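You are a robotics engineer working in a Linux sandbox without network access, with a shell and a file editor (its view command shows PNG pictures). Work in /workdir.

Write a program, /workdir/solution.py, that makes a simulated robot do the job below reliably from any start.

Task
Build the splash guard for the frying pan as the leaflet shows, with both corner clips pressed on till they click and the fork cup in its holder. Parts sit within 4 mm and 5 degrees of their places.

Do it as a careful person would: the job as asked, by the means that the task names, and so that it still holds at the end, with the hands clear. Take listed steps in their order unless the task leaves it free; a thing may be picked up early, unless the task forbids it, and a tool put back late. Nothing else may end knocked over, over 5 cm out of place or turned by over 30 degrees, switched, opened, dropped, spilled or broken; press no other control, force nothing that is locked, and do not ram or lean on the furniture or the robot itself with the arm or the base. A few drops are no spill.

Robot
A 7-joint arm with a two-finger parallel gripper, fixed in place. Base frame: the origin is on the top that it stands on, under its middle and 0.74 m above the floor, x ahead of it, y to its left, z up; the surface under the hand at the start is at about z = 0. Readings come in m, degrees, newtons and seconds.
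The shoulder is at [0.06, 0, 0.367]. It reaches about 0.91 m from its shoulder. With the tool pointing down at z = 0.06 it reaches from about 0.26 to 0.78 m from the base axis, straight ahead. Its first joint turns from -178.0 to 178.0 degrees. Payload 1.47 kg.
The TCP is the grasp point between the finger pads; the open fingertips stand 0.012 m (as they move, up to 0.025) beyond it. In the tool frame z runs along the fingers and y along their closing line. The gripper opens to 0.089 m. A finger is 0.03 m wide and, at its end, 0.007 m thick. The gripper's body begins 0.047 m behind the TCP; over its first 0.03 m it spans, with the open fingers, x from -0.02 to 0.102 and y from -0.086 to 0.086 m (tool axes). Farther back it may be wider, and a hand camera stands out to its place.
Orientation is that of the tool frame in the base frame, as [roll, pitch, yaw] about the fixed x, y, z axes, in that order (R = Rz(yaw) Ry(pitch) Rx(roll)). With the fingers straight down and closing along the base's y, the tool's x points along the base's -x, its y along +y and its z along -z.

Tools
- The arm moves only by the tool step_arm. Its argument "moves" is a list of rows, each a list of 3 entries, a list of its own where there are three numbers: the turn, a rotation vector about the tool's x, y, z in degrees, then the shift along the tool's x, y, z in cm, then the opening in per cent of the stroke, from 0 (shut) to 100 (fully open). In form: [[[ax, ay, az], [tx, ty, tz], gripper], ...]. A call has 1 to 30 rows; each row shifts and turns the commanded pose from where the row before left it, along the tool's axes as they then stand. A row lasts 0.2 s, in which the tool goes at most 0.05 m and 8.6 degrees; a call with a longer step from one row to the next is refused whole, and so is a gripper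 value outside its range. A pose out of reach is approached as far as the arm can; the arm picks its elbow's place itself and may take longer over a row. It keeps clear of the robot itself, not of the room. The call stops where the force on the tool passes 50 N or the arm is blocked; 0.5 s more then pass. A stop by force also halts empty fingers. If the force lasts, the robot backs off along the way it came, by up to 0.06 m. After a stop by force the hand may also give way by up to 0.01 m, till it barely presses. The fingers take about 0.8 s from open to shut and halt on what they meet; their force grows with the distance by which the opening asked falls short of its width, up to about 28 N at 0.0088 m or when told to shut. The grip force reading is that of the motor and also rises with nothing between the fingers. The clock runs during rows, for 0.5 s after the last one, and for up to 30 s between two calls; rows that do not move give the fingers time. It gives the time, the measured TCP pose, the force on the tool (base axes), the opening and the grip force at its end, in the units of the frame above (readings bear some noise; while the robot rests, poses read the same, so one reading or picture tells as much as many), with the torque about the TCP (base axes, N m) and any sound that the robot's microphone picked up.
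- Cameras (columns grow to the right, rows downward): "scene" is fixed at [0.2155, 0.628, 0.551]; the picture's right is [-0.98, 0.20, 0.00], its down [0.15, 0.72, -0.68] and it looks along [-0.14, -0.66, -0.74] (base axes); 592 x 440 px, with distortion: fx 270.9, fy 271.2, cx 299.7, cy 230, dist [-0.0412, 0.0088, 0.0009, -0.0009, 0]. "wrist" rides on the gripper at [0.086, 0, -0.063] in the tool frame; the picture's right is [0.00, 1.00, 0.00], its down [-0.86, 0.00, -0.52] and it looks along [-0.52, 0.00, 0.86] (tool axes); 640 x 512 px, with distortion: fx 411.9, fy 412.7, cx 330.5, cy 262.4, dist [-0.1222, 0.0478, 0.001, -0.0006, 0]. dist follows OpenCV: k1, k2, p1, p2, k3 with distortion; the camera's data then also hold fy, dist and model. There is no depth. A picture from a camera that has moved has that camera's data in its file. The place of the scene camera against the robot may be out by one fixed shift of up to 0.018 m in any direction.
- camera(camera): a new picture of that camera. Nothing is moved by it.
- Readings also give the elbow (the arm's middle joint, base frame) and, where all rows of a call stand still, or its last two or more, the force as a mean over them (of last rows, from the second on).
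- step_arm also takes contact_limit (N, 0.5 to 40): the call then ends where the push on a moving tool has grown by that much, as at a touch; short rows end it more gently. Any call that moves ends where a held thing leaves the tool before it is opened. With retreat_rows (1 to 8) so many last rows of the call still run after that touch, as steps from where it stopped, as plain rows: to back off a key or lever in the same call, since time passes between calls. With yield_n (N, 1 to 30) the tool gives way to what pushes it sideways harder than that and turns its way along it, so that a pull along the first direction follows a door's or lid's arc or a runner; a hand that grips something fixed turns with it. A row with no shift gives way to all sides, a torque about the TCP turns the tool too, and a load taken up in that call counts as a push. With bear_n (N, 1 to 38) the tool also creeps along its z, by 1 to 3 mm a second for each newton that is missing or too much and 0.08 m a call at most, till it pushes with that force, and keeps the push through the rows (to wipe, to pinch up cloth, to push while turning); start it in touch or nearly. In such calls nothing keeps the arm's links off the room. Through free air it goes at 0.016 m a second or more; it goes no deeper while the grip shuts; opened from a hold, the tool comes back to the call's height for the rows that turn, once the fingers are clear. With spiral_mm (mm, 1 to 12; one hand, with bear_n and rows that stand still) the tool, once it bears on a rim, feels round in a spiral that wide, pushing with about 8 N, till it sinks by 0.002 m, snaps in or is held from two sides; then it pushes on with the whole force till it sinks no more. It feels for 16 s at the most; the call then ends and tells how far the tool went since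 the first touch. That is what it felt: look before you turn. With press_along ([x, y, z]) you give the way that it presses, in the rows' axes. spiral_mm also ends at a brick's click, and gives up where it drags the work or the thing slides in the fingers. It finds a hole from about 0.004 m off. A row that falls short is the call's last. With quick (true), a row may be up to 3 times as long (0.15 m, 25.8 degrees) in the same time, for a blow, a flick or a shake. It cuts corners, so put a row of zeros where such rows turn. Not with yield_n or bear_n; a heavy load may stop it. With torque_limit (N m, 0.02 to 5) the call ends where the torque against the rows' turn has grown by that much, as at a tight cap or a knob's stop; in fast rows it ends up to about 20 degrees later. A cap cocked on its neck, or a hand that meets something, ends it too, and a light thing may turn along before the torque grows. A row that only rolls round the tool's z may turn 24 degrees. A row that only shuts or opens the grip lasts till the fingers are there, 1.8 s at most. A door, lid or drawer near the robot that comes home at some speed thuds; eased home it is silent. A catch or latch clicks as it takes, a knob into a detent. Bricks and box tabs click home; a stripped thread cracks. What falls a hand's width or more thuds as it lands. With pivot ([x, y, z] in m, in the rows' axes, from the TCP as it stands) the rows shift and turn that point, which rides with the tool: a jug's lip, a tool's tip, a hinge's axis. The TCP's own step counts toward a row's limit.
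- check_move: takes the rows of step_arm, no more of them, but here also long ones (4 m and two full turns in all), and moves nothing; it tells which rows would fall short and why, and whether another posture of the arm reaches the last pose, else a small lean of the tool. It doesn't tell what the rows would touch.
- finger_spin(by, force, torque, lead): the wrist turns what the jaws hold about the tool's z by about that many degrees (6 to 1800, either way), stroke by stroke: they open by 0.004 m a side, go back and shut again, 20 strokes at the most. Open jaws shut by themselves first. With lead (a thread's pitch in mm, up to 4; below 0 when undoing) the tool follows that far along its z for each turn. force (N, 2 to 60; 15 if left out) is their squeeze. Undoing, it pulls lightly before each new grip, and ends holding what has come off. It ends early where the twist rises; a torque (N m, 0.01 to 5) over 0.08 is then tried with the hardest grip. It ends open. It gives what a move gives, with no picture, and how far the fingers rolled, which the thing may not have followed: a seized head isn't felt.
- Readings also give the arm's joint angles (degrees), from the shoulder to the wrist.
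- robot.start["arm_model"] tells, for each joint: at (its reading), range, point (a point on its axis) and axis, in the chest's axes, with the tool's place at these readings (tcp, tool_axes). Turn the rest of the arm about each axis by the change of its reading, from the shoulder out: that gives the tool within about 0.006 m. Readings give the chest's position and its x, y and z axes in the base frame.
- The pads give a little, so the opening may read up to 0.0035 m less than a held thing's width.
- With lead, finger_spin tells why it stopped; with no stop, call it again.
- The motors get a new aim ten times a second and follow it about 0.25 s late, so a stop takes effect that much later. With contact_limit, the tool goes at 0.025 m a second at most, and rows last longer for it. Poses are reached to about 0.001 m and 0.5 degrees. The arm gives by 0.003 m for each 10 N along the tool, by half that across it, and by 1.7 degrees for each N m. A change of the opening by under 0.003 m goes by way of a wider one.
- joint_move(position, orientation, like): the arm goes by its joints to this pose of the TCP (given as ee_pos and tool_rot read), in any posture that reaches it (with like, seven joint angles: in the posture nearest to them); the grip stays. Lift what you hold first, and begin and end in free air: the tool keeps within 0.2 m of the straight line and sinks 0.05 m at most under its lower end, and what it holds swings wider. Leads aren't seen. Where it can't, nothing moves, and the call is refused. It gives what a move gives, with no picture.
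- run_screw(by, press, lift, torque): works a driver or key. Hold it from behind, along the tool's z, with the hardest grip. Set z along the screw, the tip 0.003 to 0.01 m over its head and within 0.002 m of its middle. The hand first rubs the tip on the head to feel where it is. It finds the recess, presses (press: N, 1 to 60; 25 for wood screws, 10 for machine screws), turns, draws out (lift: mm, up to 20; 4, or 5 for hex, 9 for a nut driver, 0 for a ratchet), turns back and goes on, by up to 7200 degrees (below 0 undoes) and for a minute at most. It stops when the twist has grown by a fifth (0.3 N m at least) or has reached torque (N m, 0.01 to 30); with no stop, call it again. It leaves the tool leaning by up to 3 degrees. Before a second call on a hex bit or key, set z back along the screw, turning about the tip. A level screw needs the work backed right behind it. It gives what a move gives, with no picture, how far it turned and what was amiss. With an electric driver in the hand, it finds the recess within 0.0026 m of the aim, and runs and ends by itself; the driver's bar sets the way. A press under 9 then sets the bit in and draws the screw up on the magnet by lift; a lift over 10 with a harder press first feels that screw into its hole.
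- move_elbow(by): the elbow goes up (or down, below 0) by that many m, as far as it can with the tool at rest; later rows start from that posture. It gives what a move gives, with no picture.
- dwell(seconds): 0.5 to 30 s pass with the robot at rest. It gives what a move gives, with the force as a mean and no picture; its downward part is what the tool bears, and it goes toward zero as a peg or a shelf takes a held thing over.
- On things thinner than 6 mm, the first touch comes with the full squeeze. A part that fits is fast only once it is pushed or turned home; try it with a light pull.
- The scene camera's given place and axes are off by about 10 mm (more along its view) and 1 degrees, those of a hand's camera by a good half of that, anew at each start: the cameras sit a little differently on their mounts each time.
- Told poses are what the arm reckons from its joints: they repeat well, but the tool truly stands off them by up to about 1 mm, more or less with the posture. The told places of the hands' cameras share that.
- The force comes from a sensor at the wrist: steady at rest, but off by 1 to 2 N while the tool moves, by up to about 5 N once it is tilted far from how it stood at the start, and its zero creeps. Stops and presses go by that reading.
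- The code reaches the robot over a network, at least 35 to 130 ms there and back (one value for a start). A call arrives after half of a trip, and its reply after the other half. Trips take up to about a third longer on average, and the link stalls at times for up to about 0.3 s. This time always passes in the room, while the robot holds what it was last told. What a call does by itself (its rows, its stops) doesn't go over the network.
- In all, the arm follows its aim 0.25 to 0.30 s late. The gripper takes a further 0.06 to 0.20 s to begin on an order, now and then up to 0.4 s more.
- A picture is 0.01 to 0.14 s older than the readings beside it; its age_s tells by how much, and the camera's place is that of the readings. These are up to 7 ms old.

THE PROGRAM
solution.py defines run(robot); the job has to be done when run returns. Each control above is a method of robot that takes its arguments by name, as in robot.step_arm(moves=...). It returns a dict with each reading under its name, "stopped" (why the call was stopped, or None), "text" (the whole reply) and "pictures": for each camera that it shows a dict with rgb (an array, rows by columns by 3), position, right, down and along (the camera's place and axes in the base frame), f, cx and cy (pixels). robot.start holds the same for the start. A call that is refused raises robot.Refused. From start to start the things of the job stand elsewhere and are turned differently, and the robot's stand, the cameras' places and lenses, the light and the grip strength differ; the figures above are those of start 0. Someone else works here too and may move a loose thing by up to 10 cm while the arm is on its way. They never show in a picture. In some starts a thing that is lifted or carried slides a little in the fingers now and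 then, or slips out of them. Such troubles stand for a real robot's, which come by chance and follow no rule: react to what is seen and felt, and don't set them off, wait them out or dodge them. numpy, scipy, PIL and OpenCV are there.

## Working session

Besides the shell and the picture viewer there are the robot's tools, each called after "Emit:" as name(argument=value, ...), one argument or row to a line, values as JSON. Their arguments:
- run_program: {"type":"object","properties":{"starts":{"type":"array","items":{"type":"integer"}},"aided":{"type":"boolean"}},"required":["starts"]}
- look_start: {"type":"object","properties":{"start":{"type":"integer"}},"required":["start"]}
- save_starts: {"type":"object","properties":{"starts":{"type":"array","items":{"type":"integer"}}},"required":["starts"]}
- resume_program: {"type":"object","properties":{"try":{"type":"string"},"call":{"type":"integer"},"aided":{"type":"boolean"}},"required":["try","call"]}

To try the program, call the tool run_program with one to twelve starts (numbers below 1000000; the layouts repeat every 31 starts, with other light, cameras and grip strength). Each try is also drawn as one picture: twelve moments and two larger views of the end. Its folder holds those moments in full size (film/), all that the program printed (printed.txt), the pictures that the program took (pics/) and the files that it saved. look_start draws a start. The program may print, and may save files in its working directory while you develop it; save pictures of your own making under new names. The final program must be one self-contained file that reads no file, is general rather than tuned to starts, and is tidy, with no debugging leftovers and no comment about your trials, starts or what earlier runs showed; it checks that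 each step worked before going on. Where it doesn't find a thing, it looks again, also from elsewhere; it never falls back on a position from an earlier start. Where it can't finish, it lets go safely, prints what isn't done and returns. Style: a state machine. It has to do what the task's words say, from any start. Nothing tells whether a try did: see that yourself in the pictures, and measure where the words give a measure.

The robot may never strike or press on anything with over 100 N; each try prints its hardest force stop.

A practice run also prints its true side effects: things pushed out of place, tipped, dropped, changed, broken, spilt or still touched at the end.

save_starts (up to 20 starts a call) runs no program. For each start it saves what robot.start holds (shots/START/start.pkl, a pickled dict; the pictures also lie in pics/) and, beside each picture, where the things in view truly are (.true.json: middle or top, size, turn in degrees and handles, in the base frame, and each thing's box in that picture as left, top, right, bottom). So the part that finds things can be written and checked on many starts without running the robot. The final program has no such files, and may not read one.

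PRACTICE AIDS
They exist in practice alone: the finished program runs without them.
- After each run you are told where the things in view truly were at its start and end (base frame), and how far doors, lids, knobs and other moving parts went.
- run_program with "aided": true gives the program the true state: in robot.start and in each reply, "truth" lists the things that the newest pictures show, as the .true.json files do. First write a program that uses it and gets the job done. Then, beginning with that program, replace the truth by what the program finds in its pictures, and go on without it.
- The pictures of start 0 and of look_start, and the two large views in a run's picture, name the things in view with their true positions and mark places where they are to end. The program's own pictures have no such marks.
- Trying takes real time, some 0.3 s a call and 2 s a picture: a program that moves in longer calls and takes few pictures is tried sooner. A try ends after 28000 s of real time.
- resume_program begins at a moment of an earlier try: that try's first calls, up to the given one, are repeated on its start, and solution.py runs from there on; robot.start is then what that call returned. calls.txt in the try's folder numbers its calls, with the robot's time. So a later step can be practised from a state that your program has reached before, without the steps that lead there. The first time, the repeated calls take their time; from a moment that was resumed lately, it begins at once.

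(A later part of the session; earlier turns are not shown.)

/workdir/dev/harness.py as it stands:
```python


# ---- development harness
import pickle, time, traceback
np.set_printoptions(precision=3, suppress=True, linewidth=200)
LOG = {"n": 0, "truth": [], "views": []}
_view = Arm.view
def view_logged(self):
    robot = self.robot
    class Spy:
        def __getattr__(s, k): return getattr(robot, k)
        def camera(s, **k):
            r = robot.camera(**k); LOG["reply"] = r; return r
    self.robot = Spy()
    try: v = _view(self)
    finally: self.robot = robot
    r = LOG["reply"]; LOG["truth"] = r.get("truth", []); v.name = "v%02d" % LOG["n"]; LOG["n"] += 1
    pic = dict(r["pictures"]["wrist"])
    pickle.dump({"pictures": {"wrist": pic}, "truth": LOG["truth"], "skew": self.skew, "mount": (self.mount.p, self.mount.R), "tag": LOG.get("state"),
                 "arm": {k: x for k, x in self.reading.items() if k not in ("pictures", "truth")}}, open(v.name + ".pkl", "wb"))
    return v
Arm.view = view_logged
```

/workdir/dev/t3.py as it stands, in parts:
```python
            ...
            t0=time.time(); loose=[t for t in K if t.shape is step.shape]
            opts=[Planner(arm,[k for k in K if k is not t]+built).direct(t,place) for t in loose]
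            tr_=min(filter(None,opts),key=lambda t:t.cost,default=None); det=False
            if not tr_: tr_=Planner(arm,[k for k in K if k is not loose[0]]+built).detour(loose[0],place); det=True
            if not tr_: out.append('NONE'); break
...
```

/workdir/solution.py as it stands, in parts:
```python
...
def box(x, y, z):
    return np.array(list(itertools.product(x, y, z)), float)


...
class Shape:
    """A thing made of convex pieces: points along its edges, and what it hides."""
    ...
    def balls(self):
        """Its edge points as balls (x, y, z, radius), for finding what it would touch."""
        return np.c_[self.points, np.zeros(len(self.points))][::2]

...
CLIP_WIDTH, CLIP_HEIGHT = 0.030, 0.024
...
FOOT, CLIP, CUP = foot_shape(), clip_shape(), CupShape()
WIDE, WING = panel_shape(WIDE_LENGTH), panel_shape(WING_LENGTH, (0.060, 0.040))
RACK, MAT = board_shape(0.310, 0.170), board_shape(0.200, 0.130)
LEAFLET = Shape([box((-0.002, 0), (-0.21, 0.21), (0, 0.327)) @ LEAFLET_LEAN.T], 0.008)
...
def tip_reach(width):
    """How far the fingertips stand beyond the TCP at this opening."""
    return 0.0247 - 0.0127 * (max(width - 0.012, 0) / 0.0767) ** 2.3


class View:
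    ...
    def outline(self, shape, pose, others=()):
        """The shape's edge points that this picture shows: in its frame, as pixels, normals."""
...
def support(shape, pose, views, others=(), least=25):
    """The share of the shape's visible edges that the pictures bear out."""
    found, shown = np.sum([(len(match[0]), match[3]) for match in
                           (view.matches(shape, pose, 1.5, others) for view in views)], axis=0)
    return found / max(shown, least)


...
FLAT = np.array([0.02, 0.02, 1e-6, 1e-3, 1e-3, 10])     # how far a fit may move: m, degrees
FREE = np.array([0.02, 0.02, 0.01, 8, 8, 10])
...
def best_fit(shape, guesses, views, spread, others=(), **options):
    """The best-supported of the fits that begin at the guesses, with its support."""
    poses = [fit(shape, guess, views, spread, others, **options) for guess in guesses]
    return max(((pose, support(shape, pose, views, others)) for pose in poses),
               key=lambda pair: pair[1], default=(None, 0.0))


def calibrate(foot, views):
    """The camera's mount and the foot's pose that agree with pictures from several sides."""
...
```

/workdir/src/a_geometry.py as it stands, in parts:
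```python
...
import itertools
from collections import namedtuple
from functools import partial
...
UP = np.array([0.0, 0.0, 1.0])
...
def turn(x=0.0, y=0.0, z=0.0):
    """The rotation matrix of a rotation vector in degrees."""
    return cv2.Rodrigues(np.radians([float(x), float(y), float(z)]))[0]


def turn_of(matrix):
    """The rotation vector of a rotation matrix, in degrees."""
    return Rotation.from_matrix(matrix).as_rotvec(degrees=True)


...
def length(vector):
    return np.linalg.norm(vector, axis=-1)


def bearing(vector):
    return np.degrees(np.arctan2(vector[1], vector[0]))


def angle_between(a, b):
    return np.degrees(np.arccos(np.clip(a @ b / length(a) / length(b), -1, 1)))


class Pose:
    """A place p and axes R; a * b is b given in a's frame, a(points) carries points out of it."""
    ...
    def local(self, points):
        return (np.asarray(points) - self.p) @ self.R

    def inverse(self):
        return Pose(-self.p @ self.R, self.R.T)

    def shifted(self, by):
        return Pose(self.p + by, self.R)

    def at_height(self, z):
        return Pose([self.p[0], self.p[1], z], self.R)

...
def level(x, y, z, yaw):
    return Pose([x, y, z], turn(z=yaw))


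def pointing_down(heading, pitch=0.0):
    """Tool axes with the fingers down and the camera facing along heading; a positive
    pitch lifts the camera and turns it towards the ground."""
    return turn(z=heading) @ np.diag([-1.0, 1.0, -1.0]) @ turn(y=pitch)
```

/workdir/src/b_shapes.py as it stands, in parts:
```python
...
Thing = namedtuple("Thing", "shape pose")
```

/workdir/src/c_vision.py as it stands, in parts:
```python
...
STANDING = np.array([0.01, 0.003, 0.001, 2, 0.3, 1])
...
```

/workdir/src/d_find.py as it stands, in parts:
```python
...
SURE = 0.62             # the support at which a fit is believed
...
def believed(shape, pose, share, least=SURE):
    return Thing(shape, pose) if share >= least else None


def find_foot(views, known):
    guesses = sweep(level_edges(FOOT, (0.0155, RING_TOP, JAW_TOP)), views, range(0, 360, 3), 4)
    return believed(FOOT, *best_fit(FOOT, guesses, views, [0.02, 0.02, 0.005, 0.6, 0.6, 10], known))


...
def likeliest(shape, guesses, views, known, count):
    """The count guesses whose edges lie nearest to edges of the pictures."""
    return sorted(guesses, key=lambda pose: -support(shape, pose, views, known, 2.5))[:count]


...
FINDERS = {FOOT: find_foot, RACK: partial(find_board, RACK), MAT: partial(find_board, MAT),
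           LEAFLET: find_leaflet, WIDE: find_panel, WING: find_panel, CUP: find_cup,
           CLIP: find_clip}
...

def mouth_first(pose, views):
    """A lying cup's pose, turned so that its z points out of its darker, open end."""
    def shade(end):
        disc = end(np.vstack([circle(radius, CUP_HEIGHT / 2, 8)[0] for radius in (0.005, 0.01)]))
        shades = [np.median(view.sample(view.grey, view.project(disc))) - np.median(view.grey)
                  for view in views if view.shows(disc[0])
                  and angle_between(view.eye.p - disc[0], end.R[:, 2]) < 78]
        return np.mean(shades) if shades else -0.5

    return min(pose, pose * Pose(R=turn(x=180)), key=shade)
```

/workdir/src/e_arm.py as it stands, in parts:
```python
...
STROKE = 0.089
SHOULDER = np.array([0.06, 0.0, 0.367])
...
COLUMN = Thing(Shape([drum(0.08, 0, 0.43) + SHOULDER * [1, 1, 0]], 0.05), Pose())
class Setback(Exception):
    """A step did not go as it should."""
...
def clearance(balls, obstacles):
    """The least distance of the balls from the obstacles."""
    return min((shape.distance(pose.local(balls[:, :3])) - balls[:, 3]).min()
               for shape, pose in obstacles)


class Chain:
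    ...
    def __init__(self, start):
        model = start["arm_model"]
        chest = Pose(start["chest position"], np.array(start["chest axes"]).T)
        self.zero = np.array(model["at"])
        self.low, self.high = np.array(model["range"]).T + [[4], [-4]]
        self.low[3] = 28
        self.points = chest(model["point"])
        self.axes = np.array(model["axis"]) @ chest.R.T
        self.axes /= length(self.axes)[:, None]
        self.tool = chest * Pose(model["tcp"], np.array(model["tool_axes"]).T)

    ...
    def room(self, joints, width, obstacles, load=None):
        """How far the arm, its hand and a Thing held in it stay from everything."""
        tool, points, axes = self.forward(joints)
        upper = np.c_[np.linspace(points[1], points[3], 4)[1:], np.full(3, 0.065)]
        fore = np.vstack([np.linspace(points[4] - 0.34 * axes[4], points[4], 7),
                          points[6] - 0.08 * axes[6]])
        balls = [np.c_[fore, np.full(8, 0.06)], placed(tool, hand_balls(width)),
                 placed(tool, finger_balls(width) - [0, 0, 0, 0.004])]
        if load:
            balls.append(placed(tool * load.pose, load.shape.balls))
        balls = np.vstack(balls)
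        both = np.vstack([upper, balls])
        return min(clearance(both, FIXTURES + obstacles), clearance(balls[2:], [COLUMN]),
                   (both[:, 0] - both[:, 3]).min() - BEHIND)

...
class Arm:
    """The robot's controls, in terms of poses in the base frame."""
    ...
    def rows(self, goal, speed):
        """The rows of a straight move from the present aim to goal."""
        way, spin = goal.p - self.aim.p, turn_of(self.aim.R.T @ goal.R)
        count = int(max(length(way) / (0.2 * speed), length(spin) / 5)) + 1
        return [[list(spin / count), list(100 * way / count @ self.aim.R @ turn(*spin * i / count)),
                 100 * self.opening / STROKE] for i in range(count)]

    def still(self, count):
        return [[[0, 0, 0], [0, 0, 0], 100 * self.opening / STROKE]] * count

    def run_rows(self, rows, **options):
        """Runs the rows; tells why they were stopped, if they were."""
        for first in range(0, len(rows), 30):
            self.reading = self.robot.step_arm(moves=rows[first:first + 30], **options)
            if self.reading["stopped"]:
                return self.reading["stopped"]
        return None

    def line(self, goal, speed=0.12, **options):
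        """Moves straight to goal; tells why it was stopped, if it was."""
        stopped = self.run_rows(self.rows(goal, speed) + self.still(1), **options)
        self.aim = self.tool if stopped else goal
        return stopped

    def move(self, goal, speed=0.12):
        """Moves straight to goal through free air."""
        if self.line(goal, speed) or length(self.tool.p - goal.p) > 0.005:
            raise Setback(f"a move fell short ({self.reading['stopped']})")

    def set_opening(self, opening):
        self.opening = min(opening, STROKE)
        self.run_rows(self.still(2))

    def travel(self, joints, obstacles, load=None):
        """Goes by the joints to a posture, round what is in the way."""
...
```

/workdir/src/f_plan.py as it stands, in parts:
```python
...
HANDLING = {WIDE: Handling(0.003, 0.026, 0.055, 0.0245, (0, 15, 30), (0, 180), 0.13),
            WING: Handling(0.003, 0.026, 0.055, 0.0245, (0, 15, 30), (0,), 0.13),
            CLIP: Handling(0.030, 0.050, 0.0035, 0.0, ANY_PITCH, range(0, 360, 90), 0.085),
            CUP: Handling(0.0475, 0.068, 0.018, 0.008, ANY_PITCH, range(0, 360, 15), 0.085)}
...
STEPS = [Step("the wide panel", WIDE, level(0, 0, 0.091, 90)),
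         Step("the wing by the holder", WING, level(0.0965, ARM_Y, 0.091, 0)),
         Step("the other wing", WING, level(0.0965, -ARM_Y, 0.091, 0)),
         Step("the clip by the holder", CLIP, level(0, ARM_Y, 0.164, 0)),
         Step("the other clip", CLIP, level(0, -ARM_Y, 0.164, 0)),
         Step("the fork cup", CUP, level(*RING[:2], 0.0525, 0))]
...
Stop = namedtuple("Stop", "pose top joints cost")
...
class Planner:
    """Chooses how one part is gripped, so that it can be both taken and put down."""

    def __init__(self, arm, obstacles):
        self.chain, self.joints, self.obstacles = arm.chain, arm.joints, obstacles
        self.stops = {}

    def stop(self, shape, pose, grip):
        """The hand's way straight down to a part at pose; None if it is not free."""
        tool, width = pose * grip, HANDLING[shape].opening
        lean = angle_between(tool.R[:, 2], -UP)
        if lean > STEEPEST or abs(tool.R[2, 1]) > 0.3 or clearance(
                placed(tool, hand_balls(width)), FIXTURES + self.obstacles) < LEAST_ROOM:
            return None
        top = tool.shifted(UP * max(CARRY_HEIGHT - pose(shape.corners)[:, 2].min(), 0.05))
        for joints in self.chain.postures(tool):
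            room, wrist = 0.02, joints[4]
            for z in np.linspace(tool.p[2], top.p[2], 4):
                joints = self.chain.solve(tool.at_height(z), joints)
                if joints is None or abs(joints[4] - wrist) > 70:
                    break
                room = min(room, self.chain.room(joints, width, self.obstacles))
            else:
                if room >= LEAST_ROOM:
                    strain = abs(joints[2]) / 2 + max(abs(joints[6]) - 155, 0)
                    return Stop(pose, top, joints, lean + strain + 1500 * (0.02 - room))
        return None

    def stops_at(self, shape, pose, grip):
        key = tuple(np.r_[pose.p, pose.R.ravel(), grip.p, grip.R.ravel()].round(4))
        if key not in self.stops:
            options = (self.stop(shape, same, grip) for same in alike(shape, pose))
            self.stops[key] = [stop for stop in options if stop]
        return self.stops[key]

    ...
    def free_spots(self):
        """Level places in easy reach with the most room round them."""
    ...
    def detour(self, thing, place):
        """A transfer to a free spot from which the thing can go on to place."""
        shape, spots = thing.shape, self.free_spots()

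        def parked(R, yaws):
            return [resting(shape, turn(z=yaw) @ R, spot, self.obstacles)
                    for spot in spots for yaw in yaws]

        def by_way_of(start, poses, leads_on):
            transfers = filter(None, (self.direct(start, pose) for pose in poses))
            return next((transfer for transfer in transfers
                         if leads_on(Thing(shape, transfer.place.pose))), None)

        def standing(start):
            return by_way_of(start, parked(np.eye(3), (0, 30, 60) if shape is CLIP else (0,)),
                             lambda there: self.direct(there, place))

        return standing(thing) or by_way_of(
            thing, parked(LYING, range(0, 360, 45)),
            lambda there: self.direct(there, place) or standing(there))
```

```bash
cd /workdir && python3 - <<'E'
p='/workdir/src/e_arm.py'; s=open(p).read()
s=s.replace("        self.low[3] = 28\n","        self.low[3], self.high[3] = 28, self.high[3] + 2\n")
s=s.replace("clearance(balls[2:], [COLUMN])","clearance(balls[7:], [COLUMN])")
s=s.replace('''        stopped = self.run_rows(self.rows(goal, speed) + self.still(1), **options)
        self.aim = self.tool if stopped else goal
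        return stopped
''','''        stopped = self.run_rows(self.rows(goal, speed) + self.still(1), **options)
        if stopped:
            way, spin = goal.p - self.aim.p, turn_of(self.aim.R.T @ goal.R)
            done = np.clip((self.tool.p - self.aim.p) @ way / max(way @ way, 1e-9), 0, 1)
            goal = Pose(self.aim.p + done * way, self.aim.R @ turn(*spin * done))
        self.aim = goal
        return stopped
''')
open(p,'w').write(s)
p='/workdir/src/f_plan.py'; s=open(p).read()
s=s.replace('''    def __init__(self, arm, obstacles):
        self.chain, self.joints, self.obstacles = arm.chain, arm.joints, obstacles
        self.stops = {}
''','''    def __init__(self, arm, obstacles, failed):
        self.chain, self.joints = arm.chain, arm.joints
        self.obstacles, self.failed, self.stops = obstacles, failed, {}
''')
s=s.replace('''                    return Stop(pose, top, joints, lean + strain + 1500 * (0.02 - room))
''','''                    tried = sum(length(top.p - other.p) < 0.02 and length(turn_of(top.R.T @ other.R)) < 10
                                for other in self.failed)
                    return Stop(pose, top, joints, lean + strain + 1500 * (0.02 - room) + 60 * tried)
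''')
s=s.replace('''        shape, spots = thing.shape, self.free_spots()
''','''        shape = thing.shape
        spots = self.free_spots() if shape in (CLIP, CUP) else []
''')
open(p,'w').write(s)
p='/workdir/dev/t3.py'; s=open(p).read()
s=s.replace("+built).direct","+built,[]).direct").replace("+built).detour","+built,[]).detour")
open(p,'w').write(s)
p='/workdir/src/d_find.py'; s=open(p).read()
s+='''

def in_hand(held, view):
    """The held part as the picture shows it to lie in the fingers, in the tool frame."""
    shape, tool = held.shape, view.tool
    guesses = [(tool * held.pose).shifted(-UP * drop) for drop in (0, 0.003, 0.006, 0.009)]
    (slid, share), (turned, turned_share) = (
        best_fit(shape, guesses, [view], [0.004, 0.001, 0.006, 0.3, pitch, 0.3],
                 radii=(16, 8, 4, 2), axes=tool.R) for pitch in (0.3, 8))
    if turned_share > share + 0.12:
        slid, share = turned, turned_share
    return Thing(shape, tool.inverse() * slid) if share > 0.5 else held


def near_place(shape, place, views, others):
    """The part where it stands at or on its place, seated or not; None if it is not there."""
    if shape in (WIDE, WING):
        half = shape.corners[:, 0].max()
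        offsets = [Pose([0, y, 0]) for y in (0, -0.002, 0.002)] + [
            Pose([x, 0, half * np.radians(abs(tilt))], turn(y=tilt))
            for tilt in (-9, -6, -3, 3, 6, 9) for x in (-0.008, 0, 0.008)]
        spread = STANDING * [1, 1, 3, 1, 6, 1]
    else:
        offsets = [Pose([0, 0, z]) for z in (0, 0.004, 0.008, 0.014, 0.022)]
        spread = FREE * [0.2, 0.2, 1, 0.3, 0.3, 0.3]
    home = best_fit(shape, [place * offset for offset in offsets[:3]], views, spread / 3, others,
                    axes=place.R)
    guesses = likeliest(shape, [place * offset for offset in offsets], views, others, 4)
    astray = best_fit(shape, guesses, views, spread, others, axes=place.R)
    return believed(shape, *(astray if astray[1] > home[1] + 0.1 else home), 0.55)
'''
open(p,'w').write(s)
E
cat > src/g_machine.py <<'E'


# ------------------------------------------------------------------------- state machine

ROSTER = {FOOT: 1, RACK: 1, MAT: 1, LEAFLET: 1, WIDE: 1, WING: 2, CUP: 1, CLIP: 2}
UNSEEN = [Thing(Shape([box((-0.2, 0.7), (-0.5, 1.0), (0, 0.27))], 0.1), Pose())]
FOOT_MIDDLE = np.array([0.0925, 0.0277, 0.03])
# Points to look at, with the camera's heading, that between them cover the counter.
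TOUR = [(np.array([x, y, 0.03]), heading) for x, y, heading in (
    (0.33, 0.26, 180), (0.30, 0.60, 150), (0.20, 0.55, 330), (0.34, -0.07, 270),
    (0.34, -0.07, 180), (0.33, 0.26, 90), (0.45, 0.45, 220), (0.30, 0.70, 250),
    (0.22, 0.35, 20), (0.30, -0.25, 140))]
RETRIES = ((0, 0), (0, 0), (0.004, 0), (-0.004, 0), (0, 0.003), (0, -0.003))
PATIENCE = 8            # setbacks that are put up with in one step


class Slip(Setback):
    """The part has left the fingers."""


class Builder:
    """Each state is a method that does one thing, checks it and returns the next state."""

    def __init__(self, robot):
        self.arm, self.refused = Arm(robot), robot.Refused
        self.things = []        # the foot, the boards, the leaflet and the loose parts
        self.built = []         # the steps that are done
        self.clicked = set()
        self.views = []         # the pictures since anything last moved
        self.failed = []        # poses of the hand from which something went wrong
        self.setbacks = Counter()
        self.step = self.transfer = self.stop = self.held = self.last_seen = None
        self.seat_at = None     # where in the foot's frame the carried part goes, if it does

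    def run(self):
        state = self.survey
        while state:
            try:
                state = state()
            except (Setback, self.refused) as setback:
                print(f"{state.__name__}: {setback}")
                self.setbacks[self.step] += 1
                if self.stop and not isinstance(setback, Slip):
                    self.failed.append(self.stop.top)
                if state == self.give_up:
                    break
                state = self.recover if self.setbacks[self.step] < PATIENCE else self.give_up
        undone = [step.name for step in STEPS if step not in self.built]
        print("Not done: " + ", ".join(undone) if undone else "The splash guard is built.")

    # What is known

    def loose(self, shape):
        return [thing for thing in self.things if thing.shape is shape]

    @property
    def foot(self):
        return next((thing.pose for thing in self.loose(FOOT)), None)

    def known(self, but=None):
        """All that stands on the counter, but for one thing or step."""
        built = [Thing(step.shape, self.foot * step.place) for step in self.built
                 if self.foot and step is not but]
        return [thing for thing in self.things if thing is not but] + built

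    def replace(self, thing, by):
        self.things = [other for other in self.things if other is not thing] + [by] * bool(by)

    def observe(self, view):
        """Brings the known things in line with a new picture."""
        self.views.append(view)
        for thing in self.things:
            now = confirmed(thing, view, self.known(but=thing))
            if now is not thing:
                self.replace(thing, now)
                self.views = [view]
        return view

    def look(self, target, heading, distance=0.42):
        obstacles = self.known() if self.foot and self.loose(LEAFLET) else UNSEEN
        return self.observe(self.arm.look(target, distance, heading, obstacles))

    def find_missing(self, views):
        def missing(shape):
            return ROSTER[shape] - len(self.loose(shape)) - sum(
                step.shape is shape for step in self.built)

        for shape in ROSTER:
            while missing(shape) > 0:
                found = FINDERS[shape](views, self.known())
                if not found or missing(found.shape) <= 0:
                    break
                self.things.append(found)

    def follow_foot(self, views, held=()):
        """Fits the foot anew, if the pictures show enough of it."""
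        foot, = self.loose(FOOT)
        others = self.known(but=foot) + list(held)
        if sum(len(view.outline(FOOT, foot.pose, others)[0]) for view in views) > 150:
            self.replace(foot, believed(FOOT, *best_fit(FOOT, [foot.pose], views, FLAT / 8, others),
                                        0.5))
            if not self.foot:
                raise Setback("the foot is not where it was")

    def at_place(self, step, views):
        """The step's part as it stands at its place, and whether it is seated there."""
        place = self.foot * step.place
        part = near_place(step.shape, place, views, self.known(but=step))
        if not part:
            return None, False
        off = place.inverse() * part.pose
        angle = off.tilt if step.shape is CUP else length(turn_of(off.R))
        return part, length(off.p) < 0.004 and angle < 5

    def holding(self):
        return (self.held is not None and self.arm.opening == 0
                and abs(self.arm.width / HANDLING[self.held.shape].width - 1) < 0.6
                and abs(self.arm.width - HANDLING[self.held.shape].width) < 0.004)

    def check_hold(self):
        if not self.holding():
            raise Slip(f"{self.step.name} has slipped out of the fingers")

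    # Moves that several states share

    def rise(self, height):
        self.arm.line(self.arm.aim.at_height(max(height, self.arm.aim.p[2])))

    def lower(self, goal, force):
        """Lowers the tool a little past goal, till it touches; gives its height over goal."""
        self.arm.line(goal.shifted(-0.006 * UP), contact_limit=force)
        if "snap" in str(self.arm.reading.get("heard")):
            self.clicked.add(self.step)
        return self.arm.tool.p[2] - goal.p[2]

    def let_go(self):
        self.arm.set_opening(HANDLING[self.held.shape].opening)
        self.held, self.views = None, []
        self.rise(self.stop.top.p[2])

    def put_down(self, stop):
        """Sets the held part down at a stop that the hand is over, and lets go."""
        goal = stop.pose * self.held.pose.inverse()
        self.stop, self.last_seen = stop, stop.pose.p
        self.arm.move(goal.at_height(self.arm.aim.p[2]))
        self.lower(goal, 4)
        self.let_go()

    # The states

    def survey(self):
        """Finds the foot, calibrates the camera on it and finds the other things."""
        self.rise(0.35)
        self.arm.mount, views = Pose(), []
        for target, heading in TOUR:
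            views.append(self.arm.look(target, 0.48, heading, UNSEEN))
            foot = find_foot(views[-1:], [])
            if foot:
                break
        else:
            raise Setback("the foot is nowhere to be seen")
        middle = foot.pose(FOOT_MIDDLE)
        for target, heading in [(middle, 100), *TOUR[1:3], (middle, 0), (middle, 270), *TOUR[3:5]]:
            views.append(self.arm.look(target, 0.44, heading, UNSEEN))
        pose, mount = calibrate(level(*foot.pose.p[:2], 0, foot.pose.yaw), views)
        if support(FOOT, pose, views) < SURE:
            raise Setback("the pictures of the foot do not agree")
        self.arm.mount, self.things = mount, [Thing(FOOT, pose)]
        self.find_missing(views)
        return self.choose

    def choose(self):
        """Takes up the leaflet's next step."""
        self.transfer = self.stop = None
        self.step = next((step for step in STEPS if step not in self.built), None)
        if not self.step:
            return self.inspect
        return self.plan if self.foot and self.loose(self.step.shape) else self.search

    def search(self):
        """Looks for the step's part where it was last, at its place and all over."""
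        self.arm.set_opening(STROKE)
        points = [] if self.last_seen is None else [self.last_seen]
        points += [self.foot(self.step.place.p)] if self.foot else []
        near = [(point, bearing(point - SHOULDER) + aside) for point in points
                for aside in (135, 225)]
        for number, (target, heading) in enumerate(near + TOUR):
            self.look(target, heading)
            if number % 2:
                self.find_missing(self.views[-3:])
                if self.foot and self.loose(self.step.shape):
                    return self.plan
                part, seated = self.at_place(self.step, self.views[-3:]) if self.foot else (None, 0)
                if part:
                    return self.accept(part, seated)
        raise Setback(f"{self.step.name} is nowhere to be seen")

    def accept(self, part, seated):
        """The state that follows once the step's part has been seen at its place."""
        off = (self.foot * self.step.place).inverse() * part.pose
        if part.shape is CLIP and not (seated and self.step in self.clicked) and (
                length(off.p[:2]) < 0.005 and off.p[2] < 0.011 and off.tilt < 15):
            return self.press
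        if seated:
            self.built.append(self.step)
            self.last_seen = None
        else:
            self.things.append(part)
        return self.choose

    def plan(self):
        """Chooses the part, the grip and, if it cannot go there at once, a stop on the way."""
        for cup in self.loose(self.step.shape):
            if cup.shape is CUP and cup.pose.tilt > 45:
                views = [self.look(cup.pose.p, bearing(cup.pose.R[:, 2]) + end, 0.36)
                         for end in (0, 180)]
                self.replace(cup, Thing(CUP, mouth_first(cup.pose, views))
                             if cup in self.things else None)
        if not (self.foot and self.loose(self.step.shape)):
            return self.search
        place = self.foot * self.step.place
        planners = [(Planner(self.arm, self.known(but=thing), self.failed), thing)
                    for thing in self.loose(self.step.shape)]
        direct = list(filter(None, (planner.direct(thing, place) for planner, thing in planners)))
        options = direct or filter(None, (planner.detour(thing, place) for planner, thing in planners))
        self.transfer = min(options, key=lambda transfer: transfer.cost, default=None)
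        if not self.transfer:
            raise Setback(f"there is no grip that brings {self.step.name} to its place")
        self.seat_at = self.foot.inverse() * self.transfer.place.pose if direct else None
        return self.approach

    def approach(self):
        """Goes over the part and looks whether it still stands as planned."""
        thing, grip, self.stop = self.transfer[:3]
        how, self.last_seen = HANDLING[thing.shape], thing.pose.p
        self.arm.travel(self.stop.joints, self.known())
        self.arm.opening = how.opening
        hover = min((self.stop.pose * grip).p[2] + how.hover, self.stop.top.p[2])
        self.arm.move(self.stop.top.at_height(hover))
        view, others = self.arm.view(), self.known(but=thing)
        seen = refitted(Thing(thing.shape, self.stop.pose), view, others)
        if not seen or length(seen.pose.p - thing.pose.p) > 0.01:
            self.replace(thing, None)
            self.views = []
            self.rise(self.stop.top.p[2])
            raise Moved(f"{self.step.name} is not where it was")
        self.stop = self.stop._replace(pose=seen.pose)
        self.transfer = self.transfer._replace(pick=self.stop)
        return self.grip

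    def grip(self):
        """Goes down round the part and shuts the fingers on it."""
        thing, grip = self.transfer[:2]
        goal = self.stop.pose * grip
        self.replace(thing, None)
        self.views = []
        self.arm.line(goal, contact_limit=4)
        if length(self.arm.tool.p - goal.p) > 0.004:
            raise Setback("the hand met something on its way down")
        self.arm.set_opening(0)
        self.held = Thing(thing.shape, Pose(self.arm.tool.local(self.stop.pose.p) * [1, 0, 1],
                                            grip.R.T))
        if not self.holding():
            raise Setback(f"the fingers shut to {self.arm.width} m, not on {self.step.name}")
        return self.carry

    def carry(self):
        """Lifts the part straight up and takes it over the place where it is put down."""
        self.arm.line(self.arm.aim.at_height(self.stop.top.p[2]), 0.1)
        self.check_hold()
        self.stop = self.transfer.place
        self.arm.travel(self.stop.joints, self.known(), self.held)
        self.check_hold()
        return self.seat if self.seat_at else self.park

    def park(self):
        """Sets the part down on a free spot, to be gripped anew."""
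        self.held = in_hand(self.held, self.arm.view())
        self.put_down(self.stop)
        self.setbacks[self.step] += 1
        return self.choose if self.setbacks[self.step] < PATIENCE else self.give_up

    def seat(self):
        """Lowers the part into its place till it bears there; a clip, till it clicks."""
        shape, clear = self.held.shape, self.arm.aim.p[2]
        for x, y in RETRIES:
            view = self.arm.view()
            self.check_hold()
            if shape in (CLIP, CUP):
                self.held = in_hand(self.held, view)
            self.follow_foot([view], [Thing(shape, view.tool * self.held.pose)])
            place = self.foot * self.seat_at * Pose([x, y, 0])
            goal, self.last_seen = place * self.held.pose.inverse(), place.p
            past_wide = self.foot.R[:, 0] * (0.005 if shape is WING else 0)
            self.arm.move(goal.at_height(clear).shifted(past_wide))
            if shape is not WING or not self.arm.line(goal.shifted(0.062 * UP), contact_limit=5):
                gap = self.lower(goal, 10 if shape is CLIP else 5)
                if shape is CLIP and self.step not in self.clicked and gap < 0.008:
                    gap = self.lower(goal, 20)
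                self.check_hold()
                if -0.005 < gap < (0.008 if shape in (CLIP, CUP) else 0.014):
                    self.let_go()
                    return self.check
            self.check_hold()
            self.rise(clear)
        raise Setback(f"{self.step.name} does not go into its place")

    def check(self):
        """Looks whether the part that was let go of sits in its place."""
        view = self.arm.view()
        self.views = [view]
        part, seated = self.at_place(self.step, [view])
        if not seated:
            raise Setback(f"{self.step.name} is not seen in its place")
        return self.accept(part, seated)

    def press(self):
        """Presses a clip that sits on its corner home, with the fingers shut."""
        place, reach = self.foot * self.step.place, CLIP_HEIGHT / 2 + tip_reach(0)
        planner = Planner(self.arm, self.known(), self.failed)
        grip, self.stop = min(
            ((grip, stop) for pitch in (0, 15, 30)
             for grip in [Pose([0, 0, CLIP_HEIGHT / 2], pointing_down(0, pitch))
                          * Pose([0, 0, -tip_reach(0)])]
             for stop in planner.stops_at(CLIP, place, grip)),
            key=lambda option: option[1].cost, default=(None, None))
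        if not grip:
            raise Setback(f"{self.step.name} cannot be reached")
        self.arm.travel(self.stop.joints, self.known())
        self.arm.set_opening(0)
        gap = self.lower(self.stop.pose * grip, 25)
        self.rise(self.stop.top.p[2])
        self.arm.set_opening(HANDLING[CLIP].opening)
        self.last_seen = place.p
        if gap > 0.002:
            raise Setback(f"{self.step.name} does not go home")
        self.clicked.add(self.step)
        return self.check

    def inspect(self):
        """Looks at the finished guard from three sides and measures each part's place."""
        self.arm.set_opening(STROKE)
        middle = self.foot(FOOT_MIDDLE + 0.07 * UP)
        views = [self.look(middle, bearing(middle - SHOULDER) + aside, 0.4)
                 for aside in (270, 180, 90)]
        self.follow_foot(views)
        astray = [step for step in STEPS if not self.at_place(step, views)[1]]
        self.built = [step for step in STEPS if step not in astray]
        if any(step.shape in (WIDE, WING) for step in astray):
            return self.give_up
        if astray:
            raise Setback(f"{astray[0].name} is not in its place")
        return None

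    def recover(self):
        """Frees the hand: puts back what it holds, or else opens and rises."""
        if self.holding():
            self.rise(self.transfer.pick.top.p[2])
            self.arm.travel(self.transfer.pick.joints, self.known(), self.held)
            self.put_down(self.transfer.pick)
        elif self.stop:
            if self.held:
                self.last_seen = self.arm.tool.at_height(0.05).p
            self.held = None
            self.arm.set_opening(max(self.arm.opening, self.arm.width + 0.012,
                                     HANDLING[self.step.shape].opening))
            self.rise(self.stop.top.p[2])
        return self.choose if self.step or self.things else self.survey

    def give_up(self):
        """Lowers what the hand still holds till it rests, lets go and rises."""
        if self.holding():
            self.arm.line(self.arm.aim.at_height(0.02), contact_limit=3)
            self.arm.set_opening(HANDLING[self.held.shape].opening)
        elif self.arm.opening == 0:
            self.arm.set_opening(self.arm.width + 0.012)
        self.rise(0.33)


def run(robot):
    Builder(robot).run()
E
python3 - <<'E'
p='/workdir/src/g_machine.py'; s=open(p).read()
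s=s.replace('''class Slip(Setback):
    """The part has left the fingers."""
''','''class Mishap(Setback):
    """A part has slipped or been moved: the way in which it was tried is not at fault."""
''').replace("isinstance(setback, Slip)","isinstance(setback, Mishap)").replace("raise Slip(","raise Mishap(").replace("raise Moved(","raise Mishap(")
s=s.replace('''            self.views = []
            self.rise(self.stop.top.p[2])
            raise Mishap''','''            self.views = []
            raise Mishap''')
s=s.replace("        place, reach = self.foot * self.step.place, CLIP_HEIGHT / 2 + tip_reach(0)\n","        place = self.foot * self.step.place\n")
open(p,'w').write(s)
p='/workdir/src/a_geometry.py'; s=open(p).read()
s=s.replace("import namedtuple","import Counter, namedtuple")
open(p,'w').write(s)
p='/workdir/src/d_find.py'; s=open(p).read()
s=s.replace('''def mouth_first(''','''def refitted(thing, view, others):
    """The loose part fitted to a close picture; None if that does not show it there."""
    shape, pose = thing
    if shape in (WIDE, WING):
        guesses = [pose * Pose([x, y, 0]) for x in (0, -0.005, 0.005) for y in (0, -0.002, 0.002)]
        return believed(shape, *best_fit(shape, likeliest(shape, guesses, [view], others, 3), [view],
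                                         STANDING / 2, others, axes=pose.R), 0.55)
    guesses = [pose.shifted([x, y, 0]) for x, y in
               ((0, 0), (0.004, 0), (-0.004, 0), (0, 0.004), (0, -0.004))]
    spread = FLAT + [0, 0, 0.001, 1, 1, 0] * np.array(5 < pose.tilt % 90 < 85)
    return believed(shape, *best_fit(shape, guesses, [view], spread, others, radii=(12, 6, 3, 2)), 0.5)


def mouth_first(''')
open(p,'w').write(s)
E
cat >> dev/harness.py <<'E'

NAMES={FOOT:'splash guard foot',RACK:'slotted panel board',MAT:'teal clip board',LEAFLET:'splash guard leaflet',WIDE:'wide guard panel',WING:'guard wing',CLIP:'corner clip',CUP:'fork cup'}
def log(*a):
    with open('log.txt','a') as f: print(*a,file=f)
def terr(shape,pose):
    T=[t for t in LOG['truth'] if t['name']==NAMES[shape]]
    if not T or pose is None: return ''
    c=pose([.0925,.0277,.033]) if shape is FOOT else pose.p
    t=min(T,key=lambda t:length(np.array(t['centre'])-c)); e=(np.array(t['centre'])-c)*1000
    return 'true-est[%.1f %.1f %.1f] tilt %.0f/%d'%(*e,pose.tilt,t['tilt'])
def traced(name):
    f=getattr(Builder,name)
    def g(self):
        LOG['state']=name; r=self.arm.reading
        log('%6.1f %-8s v%02d'%(r['clock'],name,LOG['n']),self.step.name if self.step else '')
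        try: out=f(self)
        except Exception as e:
            log('   !!',type(e).__name__,e,self.arm.reading['ee_pos'],self.arm.width); 
            if not isinstance(e,(Setback,self.refused)): log(traceback.format_exc())
            raise
        if name=='survey': log('   mount',self.arm.mount.p*1000,turn_of(self.arm.mount.R),'skew',self.arm.skew*1000,[NAMES[t.shape].split()[-2 if t.shape in(RACK,MAT) else -1] for t in self.things])
        if name=='plan' and self.transfer:
            t=self.transfer; ln=lambda st:round(angle_between(st.top.R[:,2],-UP))
            log('   from',t.pick.pose.p,'tilt',round(t.pick.pose.tilt),'to',t.place.pose.p,'lean',ln(t.pick),ln(t.place),'cost',round(t.cost),'' if self.seat_at else 'PARK')
        if name=='approach': log('   moved',(self.stop.pose.p-self.transfer.thing.pose.p)*1000,terr(self.step.shape,self.stop.pose))
        if name=='grip': log('   width',self.arm.width,'held',(self.held.pose.p-self.transfer.grip.inverse().p)*1000)
        return out
    g.__name__=name; setattr(Builder,name,g)
for _n in 'survey search plan approach grip carry park seat check press inspect recover give_up'.split(): traced(_n)
_lower=Builder.lower
def lower(self,goal,force):
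    gap=_lower(self,goal,force); r=self.arm.reading
    log('   lower gap %.1f'%(gap*1000),'xy',(self.arm.tool.p-goal.p)[:2]*1000,'F',r['ft_force'],r.get('heard',''),(r['stopped'] or 'no stop')[:45]); return gap
Builder.lower=lower
_ff=Builder.follow_foot
def follow_foot(self,views,held=()):
    old=self.foot; _ff(self,views,held)
    log('   foot',(self.foot.p-old.p)[:2]*1000,round(self.foot.yaw-old.yaw,2),terr(FOOT,self.foot),*[('held',(self.held.pose.p-self.transfer.grip.inverse().p)*1000,turn_of(self.held.pose.R@self.transfer.grip.R),terr(*h)) for h in held])
Builder.follow_foot=follow_foot
_ap=Builder.at_place
def at_place(self,step,views):
    part,ok=_ap(self,step,views)
    if part:
        off=(self.foot*step.place).inverse()*part.pose
        log('   at_place',step.name,ok,off.p*1000,turn_of(off.R).round(1),'%.2f'%support(step.shape,part.pose,views,self.known(but=step)),terr(*part))
    else: log('   at_place',step.name,'none')
    return part,ok
Builder.at_place=at_place
_conf=confirmed
def confirmed(thing,view,others):
    now=_conf(thing,view,others)
    if now is not thing: log('   confirmed',view.name,NAMES[thing.shape],thing.pose.p,None if now is None else (now.pose.p-thing.pose.p)*1000)
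    return now
for _s,_f in list(FINDERS.items()):
    def _g(views,known,_f=_f,_s=_s):
        t=_f(views,known)
        if LOG['state']!='survey' or not t: log('   find',NAMES[_s],None if not t else (NAMES[t.shape],t.pose.p,round(t.pose.tilt),round(support(*t,views,known),2),terr(*t)))
        return t
    FINDERS[_s]=_g
E
cat > mk.sh <<'E'
#!/bin/bash
cd /workdir
if [ "$1" = final ]; then cat src/[a-y]_*.py > solution.py; else cat src/[a-y]_*.py dev/harness.py > solution.py; fi
python3 -c "import solution" && rm -rf __pycache__ && wc -l solution.py
E
chmod +x mk.sh; ./mk.sh; (python3 dev/t3.py 0 2 3 5 6 > /tmp/o1 2>&1 &  python3 dev/t3.py 13 14 19 25 27 > /tmp/o2 2>&1; wait; cat /tmp/o1 /tmp/o2)
```

```text
1499 solution.py
0 c19(0,0)r11 0s | c18(0,0)r11 0s | c3(0,0)r11 0s | c20(0,0)r11 0s | c24(0,0)r11 0s | c4(0,0)r11 0s
2 c30(0,0)r11 0s | c19(0,0)r11 0s | c22(0,0)r11 0s | c26(0,0)r21 0s | c62(15,15)r12 1s | c4(0,0)r21 0s
3 c53(15,15)r11 0s | c34(0,0)r11 0s | c83(15,15)r12 0s | c20(0,0)r11 0s | c78(15,15)r11 0s | c6(0,0)r21 0s
5 c19(0,0)r11 0s | c17(0,0)r11 0s | c4(0,0)r11 0s | c21(0,0)r11 0s | c25(0,0)r11 0s | c7(0,0)r11 0s
6 c31(0,0)r11 0s | c25(0,0)r11 0s | c13(0,0)r11 0s | c22(0,0)r11 0s | c128(45,45)r12 0s | c77(30,30)r12 2s
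13 c19(0,0)r11 0s | c24(0,0)r11 0s | c12(0,0)r11 0s | c20(0,0)r11 0s | c40(0,0)r11 0s | c55(15,15)r12 2s
14 c19(0,0)r11 0s | c23(0,0)r11 0s | c11(0,0)r11 0s | c21(0,0)r11 0s | c24(0,0)r11 0s | c130(30,60)r12 0s
19 c22(0,0)r11 0s | c20(0,0)r11 0s | c19(0,0)r11 0s | c21(0,0)r11 0s | c63(15,15)r11 0s | c4(0,0)r11 0s
25 c30(0,0)r11 0s | c36(0,0)r11 0s | c26(0,0)r11 0s | c21(0,0)r11 0s | c22(0,0)r11 0s | c7(0,0)r11 0s
27 c19(0,0)r11 0s | c18(0,0)r11 0s | c4(0,0)r11 0s | c21(0,0)r11 0s | c39(0,0)r12 0s | c131(30,60)r21 0s
```

Emit:
run_program(
  starts=[5,0,3],
  aided=true,
)

```text
start 5: the program ran to its end; ended at 407 s after 199 calls; force stops 0; side effects: none; picture: runs/011_start5/film.png
truly, at the start (base frame, m): splash guard foot middle [0.296, 0.322, 0.033], turned 91.0 degrees; wide guard panel middle [0.323, -0.032, 0.083], turned 3.0 degrees; guard wing middle [0.32, 0.023, 0.083], turned -177.0 degrees; guard wing middle [0.316, 0.078, 0.083], turned -177.0 degrees; fork cup middle [0.385, 0.608, 0.051], turned -130.0 degrees; corner clip middle [0.163, 0.638, 0.012], turned 111.0 degrees; corner clip middle [0.471, 0.462, 0.012], turned -121.0 degrees; slotted panel board middle [0.32, 0.02, 0.019], turned 93.0 degrees; teal clip board middle [0.324, 0.603, 0.004], turned 91.0 degrees
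truly, at the end (base frame, m): splash guard foot middle [0.296, 0.322, 0.033], turned 91.0 degrees; wide guard panel middle [0.204, 0.293, 0.091], turned -90.0 degrees; guard wing middle [0.302, 0.159, 0.091], turned -179.0 degrees; guard wing middle [0.3, 0.429, 0.091], turned -179.0 degrees; fork cup middle [0.339, 0.474, 0.053], turned -162.0 degrees; corner clip middle [0.205, 0.158, 0.164], turned 90.0 degrees; corner clip middle [0.203, 0.428, 0.164], turned -89.0 degrees
seat: the wide panel does not go into its place
grip: the fingers shut to 0.0 m, not on the fork cup
The splash guard is built.

start 0: the program ran to its end; ended at 279 s after 153 calls; force stops 0; side effects: none; picture: runs/011_start0/film.png
truly, at the start (base frame, m): splash guard foot middle [0.35, 0.228, 0.033], turned 90.0 degrees; wide guard panel middle [0.383, -0.115, 0.083], turned 2.0 degrees; guard wing middle [0.38, -0.06, 0.083], turned -178.0 degrees; guard wing middle [0.378, -0.005, 0.083], turned -178.0 degrees; fork cup middle [0.514, 0.417, 0.043], turned -136.0 degrees; corner clip middle [0.425, 0.476, 0.02], turned 83.0 degrees; corner clip middle [0.219, 0.468, 0.012], turned -19.0 degrees; slotted panel board middle [0.381, -0.063, 0.019], turned 92.0 degrees
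truly, at the end (base frame, m): splash guard foot middle [0.35, 0.228, 0.033], turned 90.0 degrees; wide guard panel middle [0.258, 0.202, 0.091], turned 90.0 degrees; guard wing middle [0.355, 0.066, 0.091], turned -180.0 degrees; guard wing middle [0.355, 0.336, 0.091], turned 180.0 degrees; fork cup middle [0.514, 0.417, 0.043], turned -136.0 degrees; corner clip middle [0.257, 0.337, 0.164], turned 90.0 degrees; corner clip middle [0.154, 0.419, 0.012], turned -20.0 degrees; splash guard leaflet middle [0.029, 0.47, 0.133], turned 85.0 degrees; teal clip board middle [0.37, 0.508, 0.004], turned 90.0 degrees
grip: the fingers shut to 0.0 m, not on the clip by the holder
check: the clip by the holder is not seen in its place
seat: the clip by the holder does not go into its place
plan: there is no grip that brings the clip by the holder to its place
plan: there is no grip that brings the clip by the holder to its place
plan: there is no grip that brings the clip by the holder to its place
plan: there is no grip that brings the clip by the holder to its place
plan: there is no grip that brings the clip by the holder to its place
Not done: the clip by the holder, the other clip, the fork cup

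start 3: the program ran to its end; ended at 144 s after 64 calls; force stops 0; side effects: none; picture: runs/011_start3/film.png
truly, at the start (base frame, m): splash guard foot middle [0.264, 0.189, 0.033], turned 92.0 degrees; wide guard panel middle [0.274, -0.183, 0.083], turned 3.0 degrees; guard wing middle [0.271, -0.128, 0.083], turned -177.0 degrees; guard wing middle [0.269, -0.073, 0.083], turned -177.0 degrees; fork cup middle [0.427, 0.48, 0.043], turned 38.0 degrees; corner clip middle [0.105, 0.367, 0.012], turned -148.0 degrees; corner clip middle [0.412, 0.373, 0.012], turned 107.0 degrees; slotted panel board middle [0.271, -0.131, 0.019], turned 93.0 degrees
truly, at the end (base frame, m): splash guard foot middle [0.264, 0.189, 0.033], turned 92.0 degrees; wide guard panel middle [0.173, 0.168, 0.106], turned 93.0 degrees; guard wing middle [0.262, 0.297, 0.091], turned -178.0 degrees; guard wing middle [0.268, -0.076, 0.083], turned -177.0 degrees; fork cup middle [0.427, 0.48, 0.043], turned 38.0 degrees; corner clip middle [0.105, 0.367, 0.012], turned -148.0 degrees; corner clip middle [0.412, 0.373, 0.012], turned 107.0 degrees; teal clip board middle [0.27, 0.458, 0.004], turned 90.0 degrees; splash guard leaflet middle [-0.078, 0.434, 0.133], turned 103.0 degrees
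plan: there is no grip that brings the other wing to its place
plan: there is no grip that brings the other wing to its place
plan: there is no grip that brings the other wing to its place
plan: there is no grip that brings the other wing to its place
plan: there is no grip that brings the other wing to its place
plan: there is no grip that brings the other wing to its place
plan: there is no grip that brings the other wing to its place
plan: there is no grip that brings the other wing to its place
Not done: the other wing, the clip by the holder, the other clip, the fork cup
```

```bash
cd /workdir; ls; ls src dev runs | head -100; wc -l src/*.py dev/*.py; cat mk.sh
```

```text
dev
mk.sh
pics
runs
shots
solution.py
src
start0
tab.py
tab.txt
dev:
base.py
e1.py
e2.py
e3.py
e4.py
e5.py
e6.py
e7.py
ff.pkl
fitfoot.py
geo.py
harness.py
kin0.py
m1.py
mont.py
off.py
ortho.py
t1.py
t2.py
t3.py

runs:
002_start1
004_start1
005_start1
006_start1
007_start1
008_start0
008_start2
008_start3
008_start4
008_start5
008_start6
009_start6
010_start10
010_start11
010_start12
010_start14
010_start20
010_start21
010_start23
010_start25
010_start27
010_start3
010_start6
010_start7
011_start0
011_start3
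011_start5

src:
a_geometry.py
b_shapes.py
c_vision.py
d_find.py
e_arm.py
f_plan.py
g_machine.py
    88 src/a_geometry.py
   145 src/b_shapes.py
   244 src/c_vision.py
   200 src/d_find.py
   224 src/e_arm.py
   137 src/f_plan.py
   380 src/g_machine.py
    67 dev/base.py
    11 dev/e1.py
    30 dev/e2.py
    31 dev/e3.py
    21 dev/e4.py
    64 dev/e5.py
    28 dev/e6.py
    19 dev/e7.py
    72 dev/fitfoot.py
    59 dev/geo.py
    81 dev/harness.py
    35 dev/kin0.py
    29 dev/m1.py
    13 dev/mont.py
    28 dev/off.py
     7 dev/ortho.py
    21 dev/t1.py
    29 dev/t2.py
    46 dev/t3.py
  2109 total
#!/bin/bash
cd /workdir
if [ "$1" = final ]; then cat src/[a-y]_*.py > solution.py; else cat src/[a-y]_*.py dev/harness.py > solution.py; fi
python3 -c "import solution" && rm -rf __pycache__ && wc -l solution.py
```

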